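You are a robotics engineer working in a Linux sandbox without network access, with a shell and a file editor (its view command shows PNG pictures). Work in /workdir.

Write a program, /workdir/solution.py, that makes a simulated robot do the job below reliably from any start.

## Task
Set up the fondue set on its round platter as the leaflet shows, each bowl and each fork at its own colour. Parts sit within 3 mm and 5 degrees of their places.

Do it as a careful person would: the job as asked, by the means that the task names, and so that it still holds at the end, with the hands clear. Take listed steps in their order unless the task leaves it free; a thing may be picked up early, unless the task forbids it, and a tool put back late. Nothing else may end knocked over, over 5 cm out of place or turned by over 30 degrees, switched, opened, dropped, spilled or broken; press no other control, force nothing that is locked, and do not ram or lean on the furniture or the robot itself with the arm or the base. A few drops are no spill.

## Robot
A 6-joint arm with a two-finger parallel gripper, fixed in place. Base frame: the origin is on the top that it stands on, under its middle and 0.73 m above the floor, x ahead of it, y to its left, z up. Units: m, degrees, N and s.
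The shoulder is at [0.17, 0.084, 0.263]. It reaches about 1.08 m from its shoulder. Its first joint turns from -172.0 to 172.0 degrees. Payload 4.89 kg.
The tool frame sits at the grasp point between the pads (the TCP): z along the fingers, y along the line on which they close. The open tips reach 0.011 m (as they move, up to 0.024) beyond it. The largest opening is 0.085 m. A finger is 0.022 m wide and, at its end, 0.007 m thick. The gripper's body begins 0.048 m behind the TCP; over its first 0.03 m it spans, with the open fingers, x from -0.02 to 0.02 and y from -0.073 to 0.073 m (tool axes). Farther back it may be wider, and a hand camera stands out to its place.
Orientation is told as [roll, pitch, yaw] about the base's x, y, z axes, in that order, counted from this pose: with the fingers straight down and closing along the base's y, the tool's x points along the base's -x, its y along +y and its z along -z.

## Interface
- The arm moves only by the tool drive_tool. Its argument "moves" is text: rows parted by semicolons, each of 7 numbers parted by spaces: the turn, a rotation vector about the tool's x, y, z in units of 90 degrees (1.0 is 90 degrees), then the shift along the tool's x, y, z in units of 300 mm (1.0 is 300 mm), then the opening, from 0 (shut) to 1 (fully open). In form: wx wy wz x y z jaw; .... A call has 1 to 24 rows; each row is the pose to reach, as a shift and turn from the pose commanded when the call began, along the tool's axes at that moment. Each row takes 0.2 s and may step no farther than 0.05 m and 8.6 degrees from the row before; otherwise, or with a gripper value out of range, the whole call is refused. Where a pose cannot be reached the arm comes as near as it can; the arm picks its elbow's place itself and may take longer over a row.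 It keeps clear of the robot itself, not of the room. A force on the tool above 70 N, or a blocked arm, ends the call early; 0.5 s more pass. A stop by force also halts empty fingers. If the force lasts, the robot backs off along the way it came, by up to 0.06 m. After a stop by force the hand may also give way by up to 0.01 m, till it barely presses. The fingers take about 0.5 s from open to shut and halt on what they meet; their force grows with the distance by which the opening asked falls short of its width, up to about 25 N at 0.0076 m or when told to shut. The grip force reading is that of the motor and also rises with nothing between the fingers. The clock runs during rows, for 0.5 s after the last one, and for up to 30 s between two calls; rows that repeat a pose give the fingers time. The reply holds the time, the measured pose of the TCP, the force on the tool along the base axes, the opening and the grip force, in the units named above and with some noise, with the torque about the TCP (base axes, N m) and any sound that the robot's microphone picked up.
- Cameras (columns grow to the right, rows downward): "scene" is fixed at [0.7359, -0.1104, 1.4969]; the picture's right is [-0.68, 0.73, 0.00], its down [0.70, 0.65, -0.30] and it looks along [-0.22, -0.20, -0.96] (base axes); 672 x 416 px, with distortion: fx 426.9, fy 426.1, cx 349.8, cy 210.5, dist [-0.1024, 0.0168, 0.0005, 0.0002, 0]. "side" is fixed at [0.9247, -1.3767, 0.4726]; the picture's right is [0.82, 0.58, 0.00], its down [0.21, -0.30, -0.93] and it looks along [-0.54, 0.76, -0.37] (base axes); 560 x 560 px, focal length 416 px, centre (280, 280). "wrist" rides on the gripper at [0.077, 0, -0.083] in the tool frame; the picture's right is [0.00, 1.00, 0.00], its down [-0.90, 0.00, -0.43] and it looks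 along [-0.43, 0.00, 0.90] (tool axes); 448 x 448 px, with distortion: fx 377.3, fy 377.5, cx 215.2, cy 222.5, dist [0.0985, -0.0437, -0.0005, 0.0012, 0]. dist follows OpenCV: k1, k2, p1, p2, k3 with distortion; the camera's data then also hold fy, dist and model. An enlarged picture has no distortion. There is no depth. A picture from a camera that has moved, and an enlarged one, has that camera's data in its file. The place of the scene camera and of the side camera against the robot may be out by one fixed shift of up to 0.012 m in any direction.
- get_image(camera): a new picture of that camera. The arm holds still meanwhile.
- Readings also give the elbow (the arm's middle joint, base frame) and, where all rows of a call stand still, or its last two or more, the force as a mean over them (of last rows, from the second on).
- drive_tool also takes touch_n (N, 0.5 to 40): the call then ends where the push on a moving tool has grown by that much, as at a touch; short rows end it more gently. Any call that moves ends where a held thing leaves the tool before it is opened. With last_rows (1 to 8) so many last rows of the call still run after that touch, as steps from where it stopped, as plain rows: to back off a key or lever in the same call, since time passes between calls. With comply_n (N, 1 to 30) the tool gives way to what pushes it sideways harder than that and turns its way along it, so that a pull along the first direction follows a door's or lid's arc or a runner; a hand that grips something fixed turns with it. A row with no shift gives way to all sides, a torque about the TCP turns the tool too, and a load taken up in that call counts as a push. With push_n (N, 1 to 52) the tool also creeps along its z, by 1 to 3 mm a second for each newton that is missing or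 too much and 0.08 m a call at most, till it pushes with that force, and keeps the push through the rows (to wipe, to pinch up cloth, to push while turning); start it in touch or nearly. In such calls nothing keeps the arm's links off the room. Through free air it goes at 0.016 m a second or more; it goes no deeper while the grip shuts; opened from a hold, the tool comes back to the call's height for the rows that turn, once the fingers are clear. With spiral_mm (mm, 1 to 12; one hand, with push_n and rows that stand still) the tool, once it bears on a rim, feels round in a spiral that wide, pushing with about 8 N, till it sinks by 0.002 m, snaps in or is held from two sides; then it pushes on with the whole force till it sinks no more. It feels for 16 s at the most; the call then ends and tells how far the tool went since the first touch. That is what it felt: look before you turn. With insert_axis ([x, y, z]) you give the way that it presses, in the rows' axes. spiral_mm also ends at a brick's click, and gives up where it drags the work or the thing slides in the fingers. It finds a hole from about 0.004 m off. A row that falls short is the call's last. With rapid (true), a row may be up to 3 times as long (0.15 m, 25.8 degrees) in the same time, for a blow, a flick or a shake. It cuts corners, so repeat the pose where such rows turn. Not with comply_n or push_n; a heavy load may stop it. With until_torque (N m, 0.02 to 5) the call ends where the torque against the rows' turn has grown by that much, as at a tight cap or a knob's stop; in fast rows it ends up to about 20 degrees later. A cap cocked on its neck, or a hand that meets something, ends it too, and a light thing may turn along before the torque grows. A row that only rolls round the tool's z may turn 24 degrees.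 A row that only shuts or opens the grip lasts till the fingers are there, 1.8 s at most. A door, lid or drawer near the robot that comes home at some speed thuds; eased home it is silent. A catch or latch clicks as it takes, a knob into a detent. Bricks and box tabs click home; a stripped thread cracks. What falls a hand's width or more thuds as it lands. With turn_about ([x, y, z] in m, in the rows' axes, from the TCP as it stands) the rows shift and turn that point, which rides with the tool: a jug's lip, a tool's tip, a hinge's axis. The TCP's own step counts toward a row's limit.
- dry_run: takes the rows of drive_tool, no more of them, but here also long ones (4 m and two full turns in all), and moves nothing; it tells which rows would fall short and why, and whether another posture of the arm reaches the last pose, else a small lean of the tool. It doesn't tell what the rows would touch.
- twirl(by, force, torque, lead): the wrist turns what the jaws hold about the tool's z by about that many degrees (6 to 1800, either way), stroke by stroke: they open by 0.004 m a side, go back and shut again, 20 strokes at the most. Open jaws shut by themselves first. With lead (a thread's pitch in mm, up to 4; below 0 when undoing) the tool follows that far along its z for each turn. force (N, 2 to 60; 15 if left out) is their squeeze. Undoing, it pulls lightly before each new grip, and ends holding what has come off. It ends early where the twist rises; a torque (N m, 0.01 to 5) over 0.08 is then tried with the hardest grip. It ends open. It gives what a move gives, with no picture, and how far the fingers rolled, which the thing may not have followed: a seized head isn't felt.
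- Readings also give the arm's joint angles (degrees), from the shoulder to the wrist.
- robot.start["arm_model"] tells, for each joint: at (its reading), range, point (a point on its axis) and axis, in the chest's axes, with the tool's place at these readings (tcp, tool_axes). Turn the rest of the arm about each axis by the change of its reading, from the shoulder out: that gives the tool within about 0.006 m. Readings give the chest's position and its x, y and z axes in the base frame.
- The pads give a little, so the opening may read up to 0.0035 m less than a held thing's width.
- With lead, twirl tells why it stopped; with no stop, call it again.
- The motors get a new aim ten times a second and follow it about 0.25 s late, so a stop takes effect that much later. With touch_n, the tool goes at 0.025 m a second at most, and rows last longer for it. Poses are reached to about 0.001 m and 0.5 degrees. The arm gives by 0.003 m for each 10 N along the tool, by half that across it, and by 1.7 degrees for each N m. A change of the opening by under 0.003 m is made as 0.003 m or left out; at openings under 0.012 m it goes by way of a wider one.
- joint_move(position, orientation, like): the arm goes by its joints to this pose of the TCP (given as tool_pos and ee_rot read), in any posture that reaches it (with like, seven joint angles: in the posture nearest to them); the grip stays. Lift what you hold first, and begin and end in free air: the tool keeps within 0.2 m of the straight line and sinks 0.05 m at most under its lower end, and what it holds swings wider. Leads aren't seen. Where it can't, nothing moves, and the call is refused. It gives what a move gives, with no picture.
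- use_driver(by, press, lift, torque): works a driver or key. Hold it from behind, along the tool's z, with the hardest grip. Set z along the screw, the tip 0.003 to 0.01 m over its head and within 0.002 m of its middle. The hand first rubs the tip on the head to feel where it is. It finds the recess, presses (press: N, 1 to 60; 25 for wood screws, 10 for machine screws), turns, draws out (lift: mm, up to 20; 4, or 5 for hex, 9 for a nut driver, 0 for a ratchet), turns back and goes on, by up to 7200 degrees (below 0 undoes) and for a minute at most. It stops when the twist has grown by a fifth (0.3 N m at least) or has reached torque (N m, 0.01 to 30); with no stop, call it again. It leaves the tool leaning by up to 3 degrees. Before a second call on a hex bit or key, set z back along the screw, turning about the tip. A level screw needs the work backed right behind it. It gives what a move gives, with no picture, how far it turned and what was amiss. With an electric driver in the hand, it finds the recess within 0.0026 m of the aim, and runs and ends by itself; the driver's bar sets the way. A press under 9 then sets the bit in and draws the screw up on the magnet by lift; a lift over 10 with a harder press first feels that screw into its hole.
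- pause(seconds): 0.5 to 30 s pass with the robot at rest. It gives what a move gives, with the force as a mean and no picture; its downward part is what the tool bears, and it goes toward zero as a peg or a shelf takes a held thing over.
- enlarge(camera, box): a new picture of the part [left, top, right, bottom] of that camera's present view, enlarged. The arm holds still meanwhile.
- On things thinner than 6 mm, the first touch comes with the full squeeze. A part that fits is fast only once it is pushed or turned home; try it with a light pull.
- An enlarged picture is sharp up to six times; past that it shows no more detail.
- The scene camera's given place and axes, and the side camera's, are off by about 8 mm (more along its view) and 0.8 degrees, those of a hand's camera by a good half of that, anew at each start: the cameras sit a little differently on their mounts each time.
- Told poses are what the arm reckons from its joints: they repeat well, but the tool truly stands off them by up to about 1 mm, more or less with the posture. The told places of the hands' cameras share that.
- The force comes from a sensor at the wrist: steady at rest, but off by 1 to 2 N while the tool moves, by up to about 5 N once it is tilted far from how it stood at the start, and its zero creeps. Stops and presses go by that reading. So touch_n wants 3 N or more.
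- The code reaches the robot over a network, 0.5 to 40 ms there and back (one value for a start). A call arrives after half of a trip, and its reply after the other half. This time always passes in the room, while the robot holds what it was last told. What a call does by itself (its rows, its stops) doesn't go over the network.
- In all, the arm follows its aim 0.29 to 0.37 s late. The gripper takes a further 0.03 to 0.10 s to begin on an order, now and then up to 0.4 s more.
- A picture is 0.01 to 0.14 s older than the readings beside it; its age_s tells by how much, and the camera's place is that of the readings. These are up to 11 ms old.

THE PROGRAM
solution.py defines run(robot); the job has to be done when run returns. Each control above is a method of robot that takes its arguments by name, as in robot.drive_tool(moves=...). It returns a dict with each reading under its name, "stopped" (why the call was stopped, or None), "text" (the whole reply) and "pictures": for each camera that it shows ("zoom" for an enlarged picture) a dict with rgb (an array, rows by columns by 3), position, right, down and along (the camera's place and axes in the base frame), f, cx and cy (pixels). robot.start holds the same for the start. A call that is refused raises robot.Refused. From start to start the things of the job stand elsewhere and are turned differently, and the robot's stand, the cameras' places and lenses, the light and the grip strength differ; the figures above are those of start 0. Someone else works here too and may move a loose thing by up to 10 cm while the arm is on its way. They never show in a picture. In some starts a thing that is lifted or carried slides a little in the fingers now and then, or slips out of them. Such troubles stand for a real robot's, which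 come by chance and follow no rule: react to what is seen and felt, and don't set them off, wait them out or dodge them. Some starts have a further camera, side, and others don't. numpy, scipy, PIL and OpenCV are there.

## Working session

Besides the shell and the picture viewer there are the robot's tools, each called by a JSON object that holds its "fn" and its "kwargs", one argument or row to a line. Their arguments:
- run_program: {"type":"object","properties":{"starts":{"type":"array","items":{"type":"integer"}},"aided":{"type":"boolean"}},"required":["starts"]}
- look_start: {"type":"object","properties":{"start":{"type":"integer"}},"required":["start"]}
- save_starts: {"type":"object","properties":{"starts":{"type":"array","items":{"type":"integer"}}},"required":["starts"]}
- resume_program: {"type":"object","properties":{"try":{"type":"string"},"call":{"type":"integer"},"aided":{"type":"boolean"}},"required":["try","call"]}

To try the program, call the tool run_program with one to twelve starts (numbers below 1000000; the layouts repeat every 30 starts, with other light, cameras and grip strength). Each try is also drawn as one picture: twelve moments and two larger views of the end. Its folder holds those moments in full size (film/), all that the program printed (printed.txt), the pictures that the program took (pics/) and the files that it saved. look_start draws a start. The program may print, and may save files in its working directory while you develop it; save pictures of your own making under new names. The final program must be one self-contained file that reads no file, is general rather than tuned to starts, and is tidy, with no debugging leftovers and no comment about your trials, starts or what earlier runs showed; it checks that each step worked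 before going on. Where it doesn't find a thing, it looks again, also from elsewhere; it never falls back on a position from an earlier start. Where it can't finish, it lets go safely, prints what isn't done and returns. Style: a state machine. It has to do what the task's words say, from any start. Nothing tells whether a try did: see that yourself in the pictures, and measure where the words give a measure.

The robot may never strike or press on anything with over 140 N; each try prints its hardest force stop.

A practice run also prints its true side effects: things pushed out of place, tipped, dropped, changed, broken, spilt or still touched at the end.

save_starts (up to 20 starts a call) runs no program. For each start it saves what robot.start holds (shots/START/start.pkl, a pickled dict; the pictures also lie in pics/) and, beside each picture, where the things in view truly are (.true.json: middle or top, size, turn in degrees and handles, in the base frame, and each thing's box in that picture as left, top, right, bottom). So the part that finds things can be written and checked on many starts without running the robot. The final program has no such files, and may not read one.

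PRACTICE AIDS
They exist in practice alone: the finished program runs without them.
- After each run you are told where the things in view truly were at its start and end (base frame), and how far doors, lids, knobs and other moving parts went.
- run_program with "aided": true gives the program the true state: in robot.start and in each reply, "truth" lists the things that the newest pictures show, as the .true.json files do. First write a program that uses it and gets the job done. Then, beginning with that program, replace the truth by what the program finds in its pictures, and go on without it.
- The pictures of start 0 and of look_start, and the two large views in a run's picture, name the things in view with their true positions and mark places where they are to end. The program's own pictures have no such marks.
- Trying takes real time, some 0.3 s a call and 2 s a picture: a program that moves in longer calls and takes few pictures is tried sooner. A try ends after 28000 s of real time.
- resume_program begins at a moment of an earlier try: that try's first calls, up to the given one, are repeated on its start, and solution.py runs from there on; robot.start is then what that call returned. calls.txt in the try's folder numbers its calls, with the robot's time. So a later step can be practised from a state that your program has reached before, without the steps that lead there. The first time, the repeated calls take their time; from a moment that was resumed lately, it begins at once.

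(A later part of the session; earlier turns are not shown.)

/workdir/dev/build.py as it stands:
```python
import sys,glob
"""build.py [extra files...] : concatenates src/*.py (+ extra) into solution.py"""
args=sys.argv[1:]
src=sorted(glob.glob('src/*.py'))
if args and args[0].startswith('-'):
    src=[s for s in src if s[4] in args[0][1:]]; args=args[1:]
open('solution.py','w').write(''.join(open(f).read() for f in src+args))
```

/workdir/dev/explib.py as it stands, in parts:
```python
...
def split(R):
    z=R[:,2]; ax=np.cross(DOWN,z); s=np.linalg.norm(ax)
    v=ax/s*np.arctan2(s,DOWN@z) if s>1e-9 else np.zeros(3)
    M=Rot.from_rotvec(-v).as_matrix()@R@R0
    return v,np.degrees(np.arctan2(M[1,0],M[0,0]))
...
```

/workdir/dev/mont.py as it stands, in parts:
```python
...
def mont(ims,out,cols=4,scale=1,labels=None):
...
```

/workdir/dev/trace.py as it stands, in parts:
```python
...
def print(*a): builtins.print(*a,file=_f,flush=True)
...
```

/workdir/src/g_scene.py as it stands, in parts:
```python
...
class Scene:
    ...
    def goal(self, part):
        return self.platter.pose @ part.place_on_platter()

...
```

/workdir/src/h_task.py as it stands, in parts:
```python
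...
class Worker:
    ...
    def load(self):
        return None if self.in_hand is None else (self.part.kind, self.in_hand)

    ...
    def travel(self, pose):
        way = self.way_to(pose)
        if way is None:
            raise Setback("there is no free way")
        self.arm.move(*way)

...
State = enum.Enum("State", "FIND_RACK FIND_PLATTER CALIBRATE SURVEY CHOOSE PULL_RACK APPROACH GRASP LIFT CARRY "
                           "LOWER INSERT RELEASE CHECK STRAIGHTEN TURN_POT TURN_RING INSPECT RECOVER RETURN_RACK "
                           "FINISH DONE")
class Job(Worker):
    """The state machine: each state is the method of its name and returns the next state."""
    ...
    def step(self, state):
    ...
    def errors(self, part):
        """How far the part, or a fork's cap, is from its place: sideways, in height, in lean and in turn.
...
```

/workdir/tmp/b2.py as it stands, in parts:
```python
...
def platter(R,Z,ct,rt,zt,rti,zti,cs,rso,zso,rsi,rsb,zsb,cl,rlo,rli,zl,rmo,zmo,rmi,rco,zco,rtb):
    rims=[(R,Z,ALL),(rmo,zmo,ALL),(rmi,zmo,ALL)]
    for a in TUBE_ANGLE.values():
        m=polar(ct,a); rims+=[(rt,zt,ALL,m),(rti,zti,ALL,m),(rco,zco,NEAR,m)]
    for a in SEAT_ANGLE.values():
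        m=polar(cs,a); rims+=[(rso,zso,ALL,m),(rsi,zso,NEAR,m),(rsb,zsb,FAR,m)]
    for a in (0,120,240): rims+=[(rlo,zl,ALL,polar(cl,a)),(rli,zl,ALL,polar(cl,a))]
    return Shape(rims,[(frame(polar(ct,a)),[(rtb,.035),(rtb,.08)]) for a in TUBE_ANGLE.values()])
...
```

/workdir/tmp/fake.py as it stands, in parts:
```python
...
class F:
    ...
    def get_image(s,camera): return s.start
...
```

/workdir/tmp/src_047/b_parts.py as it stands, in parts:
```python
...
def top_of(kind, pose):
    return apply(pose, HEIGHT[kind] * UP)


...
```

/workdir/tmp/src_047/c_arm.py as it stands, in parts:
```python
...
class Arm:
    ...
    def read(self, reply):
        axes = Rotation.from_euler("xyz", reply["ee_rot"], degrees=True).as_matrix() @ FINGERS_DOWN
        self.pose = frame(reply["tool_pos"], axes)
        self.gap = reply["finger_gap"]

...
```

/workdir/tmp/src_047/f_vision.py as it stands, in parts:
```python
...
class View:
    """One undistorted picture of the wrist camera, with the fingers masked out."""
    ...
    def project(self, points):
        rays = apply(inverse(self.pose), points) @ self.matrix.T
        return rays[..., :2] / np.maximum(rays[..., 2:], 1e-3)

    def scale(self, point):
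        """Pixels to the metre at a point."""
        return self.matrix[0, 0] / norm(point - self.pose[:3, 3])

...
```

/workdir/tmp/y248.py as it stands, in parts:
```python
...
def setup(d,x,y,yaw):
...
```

{"fn": "resume_program", "kwargs": {
  "try": "045_start235",
  "call": 724
}}

```text
start 235: the program ran to its end; ended at 1535 s after 148 calls; force stops 0; side effects: fon fork white is still touched; picture: runs/048_start235/film.png
truly, at the start (base frame, m): fondue platter middle [0.299, -0.478, 0.041], turned 89.0 degrees; spirit burner middle [0.443, -0.263, 0.023], turned 90.0 degrees; burner top middle [0.355, -0.263, 0.02], turned 90.0 degrees; iron pot stand middle [0.431, -0.741, 0.052], turned 92.0 degrees; fondue pot middle [0.215, -0.874, 0.052], turned -3.0 degrees; splash ring middle [0.438, -0.901, 0.022], turned 92.0 degrees; red sauce bowl middle [0.355, -0.111, 0.026], turned 90.0 degrees; red fondue fork middle [0.247, -0.17, 0.123], turned 90.0 degrees; yellow sauce bowl middle [0.443, -0.187, 0.026], turned 90.0 degrees; yellow fondue fork middle [0.247, -0.05, 0.123], turned 90.0 degrees; green sauce bowl middle [0.348, -0.03, 0.026], turned -97.0 degrees; green fondue fork middle [0.247, -0.25, 0.123], turned 90.0 degrees; blue sauce bowl middle [0.467, -0.031, 0.026], turned 77.0 degrees; blue fondue fork middle [0.247, -0.09, 0.123], turned 90.0 degrees; white sauce bowl middle [0.443, -0.111, 0.026], turned 90.0 degrees; white fondue fork middle [0.247, -0.13, 0.123], turned 90.0 degrees
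truly, at the end (base frame, m): fondue platter middle [0.299, -0.478, 0.041], turned 89.0 degrees; spirit burner middle [0.299, -0.478, 0.037], turned 103.0 degrees; burner top middle [0.3, -0.478, 0.057], turned 89.0 degrees; iron pot stand middle [0.299, -0.478, 0.066], turned 89.0 degrees; fondue pot middle [0.325, -0.437, 0.145], turned 58.0 degrees; splash ring middle [0.3, -0.478, 0.195], turned 90.0 degrees; red sauce bowl middle [0.192, -0.476, 0.04], turned 28.0 degrees; red fondue fork middle [0.194, -0.413, 0.137], turned 87.0 degrees; yellow fondue fork middle [0.304, -0.352, 0.137], turned 90.0 degrees; green sauce bowl middle [0.355, -0.385, 0.04], turned -99.0 degrees; green fondue fork middle [0.412, -0.416, 0.137], turned 86.0 degrees; blue sauce bowl middle [0.408, -0.48, 0.04], turned 76.0 degrees; blue fondue fork middle [0.41, -0.542, 0.137], turned 89.0 degrees; white sauce bowl middle [0.352, -0.572, 0.04], turned 148.0 degrees; white fondue fork middle [0.295, -0.604, 0.137], turned 88.0 degrees; purple sauce bowl middle [0.244, -0.571, 0.04], turned 103.0 degrees
leaflet False
spoilt on purpose: the ring should now be 7 degrees off, unknown to the job
CHOOSE ring turn 0.0 [0.     0.     0.0002 0.    ]
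INSPECT ring turn 0.0 [0.     0.     0.0002 0.    ]
TURN_RING ring turn 6.9 [0.0007 0.     0.0128 0.    ]
RELEASE ring turn 6.9 [0.0007 0.     0.0128 0.    ]
CHECK ring turn 0.0 [0.     0.     0.0014 0.    ]
CHOOSE ring turn 0.7 [0.0004 0.0001 0.0134 0.    ]
INSPECT ring turn 0.7 [0.0004 0.0001 0.0134 0.    ]
SURVEY ring turn 0.8 [0.0005 0.0001 0.0124 0.    ]
SURVEY ring turn 0.8 [0.0005 0.0001 0.0124 0.    ]
SURVEY ring turn 0.8 [0.0005 0.0001 0.0124 0.    ]
CHOOSE ring turn 0.8 [0.0005 0.0001 0.0124 0.    ]
PULL_RACK ring turn 0.8 [0.0005 0.0001 0.0124 0.    ]
SURVEY ring turn 0.8 [0.0005 0.0001 0.0124 0.    ]
SURVEY ring turn 0.8 [0.0005 0.0001 0.0124 0.    ]
CHOOSE ring turn 0.8 [0.0005 0.0001 0.0124 0.    ]
APPROACH ring turn 0.8 [0.0005 0.0001 0.0124 0.    ]
GRASP ring turn 0.8 [0.0005 0.0001 0.0124 0.    ]
LIFT ring turn 0.8 [0.0005 0.0001 0.0124 0.    ]
CARRY ring turn 0.8 [0.0005 0.0001 0.0124 0.    ]
INSERT ring turn 0.8 [0.0005 0.0001 0.0116 0.    ]
RELEASE ring turn 0.8 [0.0005 0.0001 0.0115 0.    ]
CHECK ring turn 0.8 [0.0005 0.0001 0.0115 0.    ]
STRAIGHTEN ring turn 0.8 [0.0005 0.0001 0.0113 0.    ]
RELEASE ring turn 0.8 [0.0005 0.0001 0.0113 0.    ]
CHECK ring turn 0.8 [0.0005 0.0001 0.0113 0.    ]
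STRAIGHTEN ring turn 0.8 [0.0005 0.0001 0.0114 0.    ]
```

```bash
cd /workdir && cat > tmp/w048.py <<'E'
exec(open('tmp/y248.py').read().split("if __name__")[0])
import os
S,cam,P,V,num,end=setup('runs/045_start235',.299,-.478,89)
d='runs/048_start235/pics/'; n=lambda f:int(f.split('/')[-1].split('_')[0])
files=[f for f in sorted(glob.glob(d+'*_wrist.json'),key=n) if n(f)>770]
S.platter.pose=end
for p in S.parts: p.pose=S.goal(p); p.is_set=True; p.in_doubt=False
w=[p for p in S.parts if p.name=='white fork'][0]; ims=[];lab=[]
for f in files[:36]:
    v=View({**json.load(open(f)),'rgb':cv2.imread(f[:-4]+'png')[...,::-1]},.025,cam); g=S.goal(w); c=v.project(top_of('fork',g))
    if (c>20).all() and (c<428).all():
        h=int(.035*v.scale(top_of('fork',g))); im=cv2.resize(cv2.getRectSubPix(v.rgb,(2*h,2*h),tuple(map(float,c))),(200,200),interpolation=cv2.INTER_CUBIC)
        cv2.drawMarker(im,(100,100),(255,0,255),cv2.MARKER_CROSS,12); ims.append(im); lab.append(n(f))
mont(ims,'tmp/a.png',9,1,lab); print([n(f) for f in files[:36]])
E
python3 tmp/w048.py
cat > dev/exp_bowl.py <<'E'


def run(robot):
    first = robot.get_image(camera="wrist")
    class R:
        start = {**robot.start, "pictures": first["pictures"]}
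        def __getattr__(self, k): return getattr(robot, k)
    w = Job(R()); S = w.scene; back = w.arm.aim; opening = w.arm.opening
    bowl = [p for p in S.parts if p.name == "yellow bowl"][0]
    state = State.FIND_RACK
    while state is not State.SURVEY: state = w.step(state)
    for p in S.parts:
        if p.name in ("burner", "top", "blue bowl", "yellow bowl"): p.pose = S.goal(p); p.is_set = p is not bowl; p.in_doubt = False; p.tries = 1
    while state is not State.CHOOSE: state = w.step(state)
    w.travel(back); w.part, w.turn, w.spot = bowl, 0, None; bowl.pose = S.goal(bowl)
    state = State.CHECK
    for _ in range(40):
        print(state.name, w.part and w.part.name, np.round(w.errors(bowl), 4), bowl.is_set)
        if state is State.CHOOSE and bowl.is_set: break
        state = w.step(state)
        if state is State.APPROACH and w.part is not bowl and w.spot is None: w.part = bowl; bowl.tries += 1
E
python3 dev/build.py dev/exp_bowl.py; sed -n 152,156p runs/047_start248/calls.txt
```

```text
[779, 782, 784, 786, 788, 791, 793, 802, 805, 814, 816, 818, 820, 822, 825, 828, 831, 834, 837, 841, 844, 847, 850, 853, 856, 858, 860, 862, 864, 867, 877, 879, 882, 885, 888, 890]
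152 268.1 s get_image
153 269.7 s drive_tool
154 271.4 s drive_tool
155 271.5 s get_image
156 271.6 s get_image
```

View /workdir/tmp/a.png

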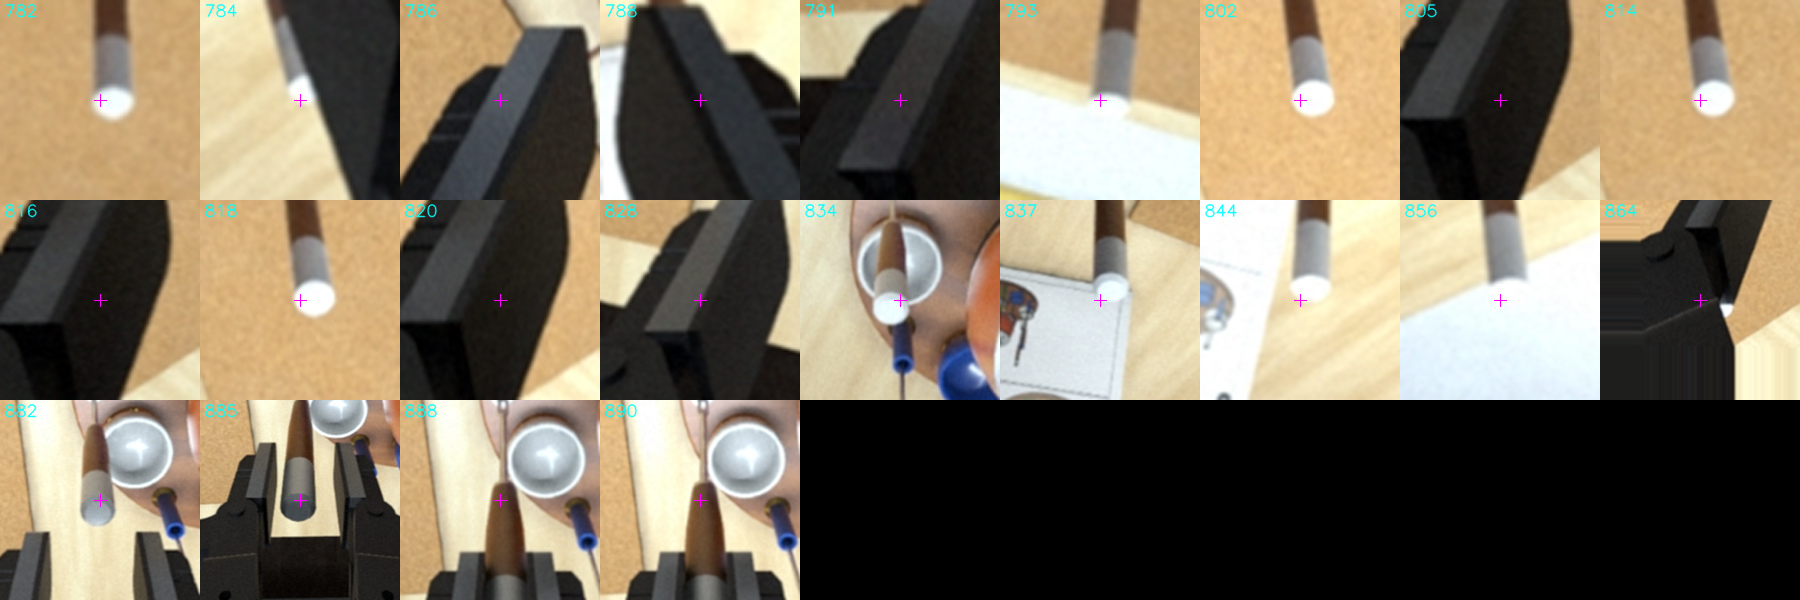

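{"fn": "resume_program", "kwargs": {
  "try": "047_start248",
  "call": 154
}}

```text
start 248: the program ran to its end; ended at 367 s after 31 calls; force stops 0; side effects: none; picture: runs/049_start248/film.png
truly, at the start (base frame, m): fondue platter middle [0.248, -0.483, 0.041], turned 92.0 degrees; spirit burner middle [0.395, -0.264, 0.023], turned 90.0 degrees; burner top middle [0.482, -0.186, 0.012], turned -5.0 degrees; iron pot stand middle [0.35, -0.756, 0.052], turned 95.0 degrees; fondue pot middle [0.171, -0.867, 0.05], turned -99.0 degrees; splash ring middle [0.394, -0.922, 0.022], turned 132.0 degrees; red sauce bowl middle [0.307, -0.112, 0.026], turned 90.0 degrees; red fondue fork middle [0.2, -0.17, 0.123], turned 90.0 degrees; yellow sauce bowl middle [0.395, -0.188, 0.026], turned 90.0 degrees; yellow fondue fork middle [0.2, -0.05, 0.123], turned 90.0 degrees; green sauce bowl middle [0.307, -0.036, 0.026], turned 90.0 degrees; green fondue fork middle [0.2, -0.25, 0.123], turned 90.0 degrees; blue sauce bowl middle [0.406, -0.018, 0.026], turned -167.0 degrees; blue fondue fork middle [0.2, -0.09, 0.123], turned 90.0 degrees; white sauce bowl middle [0.395, -0.112, 0.026], turned 90.0 degrees; white fondue fork middle [0.2, -0.13, 0.123], turned 90.0 degrees
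truly, at the end (base frame, m): fondue platter middle [0.248, -0.483, 0.041], turned 92.0 degrees; spirit burner middle [0.249, -0.483, 0.037], turned 92.0 degrees; burner top middle [0.248, -0.483, 0.057], turned 2.0 degrees; iron pot stand middle [0.35, -0.756, 0.052], turned 95.0 degrees; fondue pot middle [0.171, -0.867, 0.05], turned -99.0 degrees; splash ring middle [0.394, -0.922, 0.022], turned 132.0 degrees; red sauce bowl middle [0.403, -0.111, 0.026], turned 90.0 degrees; red fondue fork middle [0.298, -0.17, 0.123], turned 90.0 degrees; yellow sauce bowl middle [0.19, -0.392, 0.043], turned 35.0 degrees; yellow fondue fork middle [0.297, -0.049, 0.123], turned 90.0 degrees; green sauce bowl middle [0.403, -0.035, 0.026], turned 90.0 degrees; green fondue fork middle [0.299, -0.25, 0.123], turned 90.0 degrees; blue sauce bowl middle [0.356, -0.479, 0.04], turned -180.0 degrees; blue fondue fork middle [0.297, -0.089, 0.123], turned 90.0 degrees; white sauce bowl middle [0.489, -0.111, 0.026], turned 91.0 degrees; white fondue fork middle [0.297, -0.129, 0.123], turned 90.0 degrees
CHECK yellow bowl [0.    0.    0.006 0.   ] False
CHOOSE yellow bowl [0.0014 0.0008 0.0047 0.    ] True
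```

```bash
cd /workdir; ls src dev; wc -l src/*.py; cat dev/exp_bowl.py
```

```text
dev:
build.py
bundle.py
capmeasure.py
capseq.py
data.py
endtruth.py
exp_bowl.py
exp_fork.py
exp_nudge.py
exp_ring.py
exp_shift.py
exp_wall.py
explib.py
fit.py
forkend.py
forkeval.py
forkset.py
gauge.py
gauge_tail.py
gaugeall.py
m_plat.py
measure.py
mkexp.py
mkgauge.py
mont.py
phys.py
prof.py
resume.py
spy.py
sub.py
summ.py
trace.py

src:
a_geometry.py
b_parts.py
c_arm.py
d_grasp.py
e_shapes.py
f_vision.py
g_scene.py
h_task.py
   107 src/a_geometry.py
   115 src/b_parts.py
   257 src/c_arm.py
    74 src/d_grasp.py
   160 src/e_shapes.py
   262 src/f_vision.py
   332 src/g_scene.py
   781 src/h_task.py
  2088 total


def run(robot):
    first = robot.get_image(camera="wrist")
    class R:
        start = {**robot.start, "pictures": first["pictures"]}
        def __getattr__(self, k): return getattr(robot, k)
    w = Job(R()); S = w.scene; back = w.arm.aim; opening = w.arm.opening
    bowl = [p for p in S.parts if p.name == "yellow bowl"][0]
    state = State.FIND_RACK
    while state is not State.SURVEY: state = w.step(state)
    for p in S.parts:
        if p.name in ("burner", "top", "blue bowl", "yellow bowl"): p.pose = S.goal(p); p.is_set = p is not bowl; p.in_doubt = False; p.tries = 1
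    while state is not State.CHOOSE: state = w.step(state)
    w.travel(back); w.part, w.turn, w.spot = bowl, 0, None; bowl.pose = S.goal(bowl)
    state = State.CHECK
    for _ in range(40):
        print(state.name, w.part and w.part.name, np.round(w.errors(bowl), 4), bowl.is_set)
        if state is State.CHOOSE and bowl.is_set: break
        state = w.step(state)
        if state is State.APPROACH and w.part is not bowl and w.spot is None: w.part = bowl; bowl.tries += 1
```

```bash
cd /workdir; sed -n 1,400p src/h_task.py
```

```text
# ------------------------------------------------------------------ moving among the things and looking at them

class Worker:
    """The arm and its camera, with what they know of the table and of the part in the hand."""

    def __init__(self, robot):
        self.robot, self.arm, self.scene = robot, Arm(robot), Scene()
        self.camera = Camera(inverse(self.arm.pose) @ told_pose(robot.start["pictures"]["wrist"]))
        self.part = None
        self.in_hand = None
        self.held_gap = 0.0

    def picture(self):
        view = View(self.robot.get_image(camera="wrist")["pictures"]["wrist"], self.arm.gap, self.camera)
        self.arm.correct_aim()
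        if self.in_hand is not None:
            self.part.pose = view.tool @ self.in_hand
        return view

    def close_up(self, view, point):
        middle = np.clip(view.project(point), 40, np.array(view.rgb.shape[1::-1]) - 40).astype(int)
        box = [int(value) for value in (*(middle - 40), *(middle + 40))]
        return View(self.robot.enlarge(camera="wrist", box=box)["pictures"]["zoom"], self.arm.gap, self.camera)

    @property
    def load(self):
        return None if self.in_hand is None else (self.part.kind, self.in_hand)

    @property
    def limit(self):
        """How far ahead the hand may stray: a held part is kept well over the table."""
        return self.scene.table_edge - 0.075 if self.load else np.inf

    def space(self):
        return self.scene.space(self.part) if self.load else self.scene.space()

    def way_to(self, pose):
        return find_way(self.space(), self.arm.aim, pose, self.arm.gap, self.load, self.limit)

    def travel(self, pose):
        way = self.way_to(pose)
        if way is None:
            raise Setback("there is no free way")
        self.arm.move(*way)

    def way_to_viewpoint(self, target, distance, yaw, pitch):
        """The way to a new place as near the wished viewpoint as there is room, or None.

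        With a part in the hand, the pitch is kept and the camera looks over the part.
        """
        def cost(change):
            return abs(change[0]) / 40 + abs(change[1]) / 20 + abs(change[2] - 1) / 0.15

        arm, space = self.arm, self.space()
        leans, above = ([0], 0.3) if self.load else (range(-45, 31, 15), 0.0)
        changes = sorted(itertools.product(range(-180, 180, 20), leans, (1, 0.85, 1.15, 0.7, 1.4)), key=cost)
        poses = (self.camera.viewpoint(target, distance * factor, yaw + turn, pitch + lean, above)
                 for turn, lean, factor in changes)
        poses = (pose for pose in poses if norm((pose - arm.aim)[:3, 3]) > 0.03 and pose[0, 3] < self.limit
                 and space.room([pose], arm.gap, self.load) > 0.016)
        return next(filter(None, map(self.way_to, itertools.islice(poses, 4))), None)

    def look(self, target, distance, yaws, pitch=25):
        """Pictures of the target, one for each yaw that there is room for."""
        views = []
        for yaw in yaws:
            if way := self.way_to_viewpoint(target, distance, yaw, pitch):
                self.arm.move(*way)
                views.append(self.picture())
        if not views:
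            raise Setback("there is no place to look from")
        return views

    def look_from_two_sides(self, thing, distance):
        if thing.kind == "fork":
            return self.look(thing.top, 0.2, azimuth(thing.position) + np.array([90, -90]), 0)
        return self.look(thing.middle, distance, azimuth(thing.position) + np.array([-45, 20]), 10)

    def confirm(self, thing, views):
        if not self.scene.follow(thing, views):
            thing.in_doubt = True
            raise Setback(f"the {thing.name} is not where it was seen")

    def watch(self, part, views):
        """Takes one more picture of the part; the pictures since it last moved place a large part together."""
        before = part.middle
        views = [*views, self.picture()]
        self.confirm(part, views[-1:])
        if part.kind not in LARGE or norm(part.middle - before) > 0.006:
            return views[-1:]
        self.confirm(part, views)
        return views

    def shut_fingers(self):
        self.arm.set_opening(0)
        self.held_gap = self.arm.gap
        if abs(self.held_gap - GRIPS[self.part.kind][0]) > 0.0045:
            raise Setback(f"the fingers did not shut on the {self.part.name} as they should")

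    def is_holding(self):
        return self.in_hand is not None and abs(self.arm.gap - self.held_gap) < 0.004

    def measure_hold(self, view):
        if self.part.kind == "fork":
            return self.scene.fork_in_hand(self.part, view, self.close_up(view, apply(self.part.pose, 0.012 * UP)))
        return self.scene.in_hand(self.part, view)

    def check_hold(self, needed=0.25):
        """Measures how the part sits in the fingers now; returns the picture taken for it."""
        part = self.part
        if not self.is_holding():
            raise Setback(f"the {part.name} has left the fingers")
        view = self.picture()
        pose, rating = self.measure_hold(view)
        if rating < max(needed, 0.45):
            part.pose = self.scene.search_hand(part, view)
            other, other_rating = self.measure_hold(view)
            pose, rating = (other, other_rating) if other_rating > rating + 0.08 else (pose, rating)
        if rating < needed:
            raise Setback(f"the {part.name} does not show in the fingers as expected")
        part.pose, self.in_hand = pose, inverse(view.tool) @ pose
        return [view]

    def rise(self, height):
        pose = shifted(self.arm.aim, height * UP)
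        if posture(pose) is not None:
            self.arm.move(pose, step=height / 3)

    def withdraw(self):
        """Draws the hand back from whatever it is at."""
        self.rise(0.012)
        space = self.scene.space(self.part)
        ends = [backed_off(self.arm.aim, 0.06), shifted(self.arm.aim, 0.06 * UP), self.arm.aim]
        self.arm.move(max(ends, key=lambda pose: min(space.room([pose], self.arm.gap), 0.01)), step=0.02)


# ------------------------------------------------------------------ the job

# The shoulder swings through the place of the forks. Their rack has to be drawn at least so far ahead
# for the arm to work at the platter, to reach out to the large parts, and to stretch out fully.
RACK_STOPS = (0.295, 0.38, 0.41)
HOOK_LEAN = 65.0
# A fork set down in the middle of its tube falls aslant. Set flat against the wall, with its cap this far
# from the tube's axis, it stays upright.
AT_WALL = np.array([0, 0.003, 0])
MOST_TRIES, MOST_STRAIGHTENINGS, MOST_SETBACKS, MOST_STEPS = 7, 8, 40, 1200

State = enum.Enum("State", "FIND_RACK FIND_PLATTER CALIBRATE SURVEY CHOOSE PULL_RACK APPROACH GRASP LIFT CARRY "
                           "LOWER INSERT RELEASE CHECK STRAIGHTEN TURN_POT TURN_RING INSPECT RECOVER RETURN_RACK "
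                           "FINISH DONE")


class Job(Worker):
    """The state machine: each state is the method of its name and returns the next state."""

    def __init__(self, robot):
        super().__init__(robot)
        self.rack_views, self.platter_views, self.part_views = [], [], []
        self.grip = self.turn = self.spot = self.origin = None
        self.rack_goal, self.pulled, self.to_wall = RACK_STOPS[0], 0.0, AT_WALL
        self.steps = self.setbacks = self.setbacks_in_hold = self.platter_misses = self.straightenings = 0
        self.inspected = self.given_up = False

    def run(self):
        state = State.FIND_RACK
        while state is not State.DONE:
            state = self.step(state)

    def step(self, state):
        self.steps += 1
        try:
            if self.steps == MOST_STEPS:
                self.setbacks = max(self.setbacks, MOST_SETBACKS)
                raise Setback("the job goes round in circles")
            return getattr(self, state.name.lower())()
        except (Setback, self.robot.Refused, np.linalg.LinAlgError, cv2.error) as setback:
            print(f"{state.name}: {setback}")
            self.setbacks += 1
            self.given_up |= self.setbacks > MOST_SETBACKS
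            return State.RECOVER if self.setbacks <= MOST_SETBACKS + 4 else State.FINISH

    def give_up(self, reason):
        print(f"Giving up: {reason}")
        self.given_up, self.setbacks = True, max(self.setbacks, MOST_SETBACKS)
        return State.RETURN_RACK

    @property
    def tray(self):
        return apply(self.scene.rack.pose, (0.13, 0, 0))

    @property
    def goal(self):
        return self.scene.goal(self.part) if self.spot is None else self.spot

    @property
    def set_pose(self):
        return self.goal @ spun(self.turn)

    def setting_pose(self):
        """The tool pose that puts the part, as last seen in the fingers, on its goal."""
        return self.set_pose @ inverse(self.part.pose) @ self.arm.aim

    def turn_off(self, part):
        return wrap(yaw_of(part.pose) - yaw_of(self.scene.goal(part)), SYMMETRY[part.kind])

    def errors(self, part):
        """How far the part, or a fork's cap, is from its place: sideways, in height, in lean and in turn.

        A part can ride high on its seat but cannot sink into it, so seeming too low counts only half.
        """
        goal, point = self.scene.goal(part), top_of if part.kind == "fork" else middle_of
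        offset = point(part.kind, part.pose) - point(part.kind, goal)
        turn = self.turn_off(part) if part.kind in ("stand", "pot") else 0.0
        return np.array([norm(offset[:2]), max(offset[2], -offset[2] / 2), tilt_of(part.pose), abs(turn)])

    def sits_well(self, part, leeway):
        """Whether the part is in its place; leeway goes from 0 (strict) to 1 (only just)."""
        if part.kind == "fork":
            strict, loose = [0.0035, 0.005, 2.5, 1], [0.0048, 0.005, 2.5, 1]
        else:
            strict, loose = [0.002, 0.0015 if part.kind == "bowl" else 0.003, 3.0, 1.2], [0.003, 0.0035, 4.5, 3.0]
        return (self.errors(part) < np.add(strict, np.clip(leeway, 0, 1) * np.subtract(loose, strict))).all()

    def sits_roughly(self, part):
        """Whether the part is in its place, as far as a look from afar can tell."""
        return (self.errors(part) < [0.011, 0.005, 4.5, 1]).all() if part.kind == "fork" else self.sits_well(part, 1)

    def may_stay(self, part, leeway):
        """Whether to leave the part be: at its last tries, a fork that leans a little does not hold up the rest."""
        return self.sits_well(part, leeway) or (part.tries >= MOST_TRIES - 1 and self.sits_roughly(part))

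    # -------------------------------------------------------------- getting to know the table

    def find_rack(self):
        """Looks over the table, from one place after another, till the forks' rack shows."""
        scene = self.scene
        self.arm.shift(max(0.35 - self.arm.aim[2, 3], 0) * UP, step=0.04)
        for target in np.array([(0.36, -0.12, 0), (0.36, 0.15, 0), (0.55, -0.1, 0), (0.42, -0.25, 0), (0.2, 0.35, 0)]):
            views = self.look(target, 0.6, [0])
            if scene.search(scene.rack, views, target, 0.3, LIKELY):
                scene.search_rack(views)
                views += self.look(self.tray, 0.48, [-40, 10])
                if scene.follow(scene.rack, views[1:], (0.012,)) or scene.follow(scene.rack, views[-1:], (0.012,)):
                    self.rack_views = views
                    return State.FIND_PLATTER
        scene.rack.pose = None
        return self.give_up("the forks' rack was not found")

    def find_platter(self):
        """Looks around the rack till the platter shows."""
        for bearing, yaw in ((-95, -70), (-95, -20), (-60, -40), (95, 60), (0, 0), (-115, -70)):
            target = self.tray + polar(0.33, bearing)
            self.platter_views = self.look(target, 0.6, [yaw], 5)
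            if self.scene.search(self.scene.platter, self.platter_views, target, 0.3):
                return State.CALIBRATE
        return self.give_up("the platter was not found")

    def calibrate(self):
        """Learns the camera's errors from several pictures of the platter, and finds the leaflet."""
        scene, views = self.scene, self.platter_views
        for distance, yaw, pitch in ((0.45, -90, 0), (0.35, -150, -10), (0.33, -30, 25), (0.3, 10, 45), (0.5, 180, -5)):
            views += self.look(scene.platter.position + 0.05 * UP, distance, [yaw], pitch)
        scene.calibrate(self.camera, views)
        if min(scene.rate(scene.platter, scene.platter.pose, [view])[0] for view in views[1:]) < SURE:
            self.camera.error, scene.platter.pose = np.zeros(6), None
            raise Setback("the pictures of the platter do not agree")
        for bearing in (180, -130, 130):
            if scene.search_leaflet(views):
                break
            views += self.look(scene.platter.position + polar(0.15, bearing), 0.55, [bearing], 0)
        scene.search_edge(views)
        for view in self.rack_views:
            view.maps.clear()
        scene.follow(scene.rack, self.rack_views, (0.012,))
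        scene.search_rack(self.rack_views)
        self.search_parts(self.rack_views[1:], self.tray, 0.25)
        return State.SURVEY

    def search_parts(self, views, centre, span):
        """Looks in the pictures for everything that is in doubt, the plainly coloured things first."""
        scene = self.scene
        for thing in sorted(scene.things, key=lambda thing: thing.name in ("burner", "white bowl")):
            if not thing.in_doubt:
                continue
            if thing.pose is None:
                scene.search(thing, views, centre, span)
            elif scene.is_in_sight(thing, views) and scene.follow(thing, views, (0.005, 0.012)):
                self.review(thing)
            elif thing.looks and norm((thing.position - centre)[:2]) < span + 0.1 * thing.looks:
                if scene.search(thing, views, centre, span):
                    self.review(thing)

    def review(self, thing):
        """Asks for a second look, from elsewhere, at a part that was set and seems to have left its place."""
        is_amiss = thing.is_set and not (self.bears_a_part(thing) or self.sits_roughly(thing))
        thing.objections = thing.objections + 1 if is_amiss else 0
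        if thing.objections == 1:
            thing.in_doubt, thing.looks = True, 1

    def bears_a_part(self, thing):
        above = dict(burner="top", top="stand", stand="pot", pot="ring").get(thing.kind)
        return thing not in self.scene.parts or any(part.placed for part in self.scene.of_kind(above))

    def survey(self):
        """Looks for the first thing in doubt: where it was, then farther around, then all over the table."""
        scene = self.scene
        thing = next((thing for thing in scene.things if thing.in_doubt), None)
        if thing is None:
            return State.CHOOSE
        middle = scene.platter.position
        beyond = azimuth(middle - self.tray)
        places = [(place, 0.5, 0.27) for place in (
            middle + polar(0.35, beyond + 10), self.tray, middle + polar(0.35, beyond + 45),
            middle + polar(0.35, beyond - 25), middle, middle + polar(0.25, beyond + 100), self.tray,
            middle + polar(0.45, beyond + 10))]
        if thing.pose is not None:
            last = self.tray if thing is scene.rack else thing.position * [1, 1, 0]
            size = 0.45 if thing.kind in ("platter", "rack", "pot", "fork") else 0.33
            places = [(last + thing.middle[2] * UP, size, 0.13), (last, 0.45, 0.2)] + places
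        if thing.placed and thing.looks >= 2:
            thing.in_doubt = False
            return State.SURVEY
        if thing.looks >= len(places):
            return self.give_up(f"the {thing.name} was not found")
        target, distance, span = places[thing.looks]
        yaw = azimuth(target) + (-10, 50, -70)[thing.looks % 3]
        for other in scene.things:
            other.looks += other is thing or other.pose is None
        self.search_parts(self.look(target, distance, [yaw - 30, yaw + 30], 15), target, span)
        return State.SURVEY

    def doubt(self, point, distance):
        for thing in self.scene.known():
            is_held = thing is self.part and self.in_hand is not None
            if norm((thing.position - point)[:2]) < distance and not is_held and not (
                    thing.kind == "fork" and thing is not self.part and not thing.placed) and not (
                    thing.placed and self.bears_a_part(thing)):
                thing.in_doubt = True

    # -------------------------------------------------------------- deciding what comes next

    def choose(self):
        """Picks the next part of the leaflet's present step, or first makes room for it."""
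        scene = self.scene
        self.part = self.spot = self.grip = None
        due = next((left for step in scene.steps if (left := [part for part in step if not part.placed])), None)
        if due is None:
            return State.RETURN_RACK if self.inspected else State.INSPECT
        if max(part.tries for part in due) >= MOST_TRIES:
            return self.give_up(f"the {due[0].kind} could not be set in its place")
        if due[0].kind in (*LARGE, "fork"):
            self.rack_goal = max(self.rack_goal, RACK_STOPS[1])
        if self.pull_needed() > 0.008:
            if not self.strays():
                return State.PULL_RACK
            if self.pick(self.strays(), to_park=True):
                return State.APPROACH
        elif any(map(self.pick_fallen_fork, due)):
            return State.CHECK
        elif self.pick(due) or self.pick(self.neighbours(due), to_park=True):
            return State.APPROACH
        elif self.pick_leaning_fork(due):
            return State.STRAIGHTEN
        elif self.rack_goal < RACK_STOPS[-1]:
            self.rack_goal = RACK_STOPS[RACK_STOPS.index(self.rack_goal) + 1]
            return State.CHOOSE
        self.part = due[0]
        self.part.tries += 1
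        raise Setback(f"there is no room to take hold of the {self.part.name} or what is in its way")

    def pick(self, parts, to_park=False):
        """Settles on the part that is best to take hold of, and on a spot if it is only to be put aside."""
        scene, best = self.scene, -np.inf
        for part in parts:
            for spot in scene.free_spots(part, self.platter_views)[:25] if to_park else [None]:
                goal = scene.goal(part) if spot is None else spot
                score, grip = choose_grip(scene.space(part), part, goal, self.arm.aim)
                if score - part.tries > best:
                    best, self.part, self.spot = score - part.tries, part, spot
                if grip is not None:
                    break
        if self.part is not None and not to_park:
            self.part.tries += 1
        return self.part is not None

    def pick_fallen_fork(self, part):
        """Settles on a fork that has fallen aslant in its tube since it was set, and on the grip that set it."""
        goal = self.scene.goal(part)
        if part.set_with is None or norm(part.position - goal[:3, 3]) > 0.008:
            return False
        (turn, grip), part.set_with = part.set_with, None
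        part.pose = swung(goal @ spun(turn), 0.05 * UP, FORK_LENGTH * UP, part.top)
        if room_to_work(self.scene.space(part), part.pose @ grip, GRIPS["fork"][1], 0.01) <= 0:
            return False
        self.part, self.turn, self.grip, self.straightenings = part, turn, grip, 0
        part.tries += 1
        return True
```

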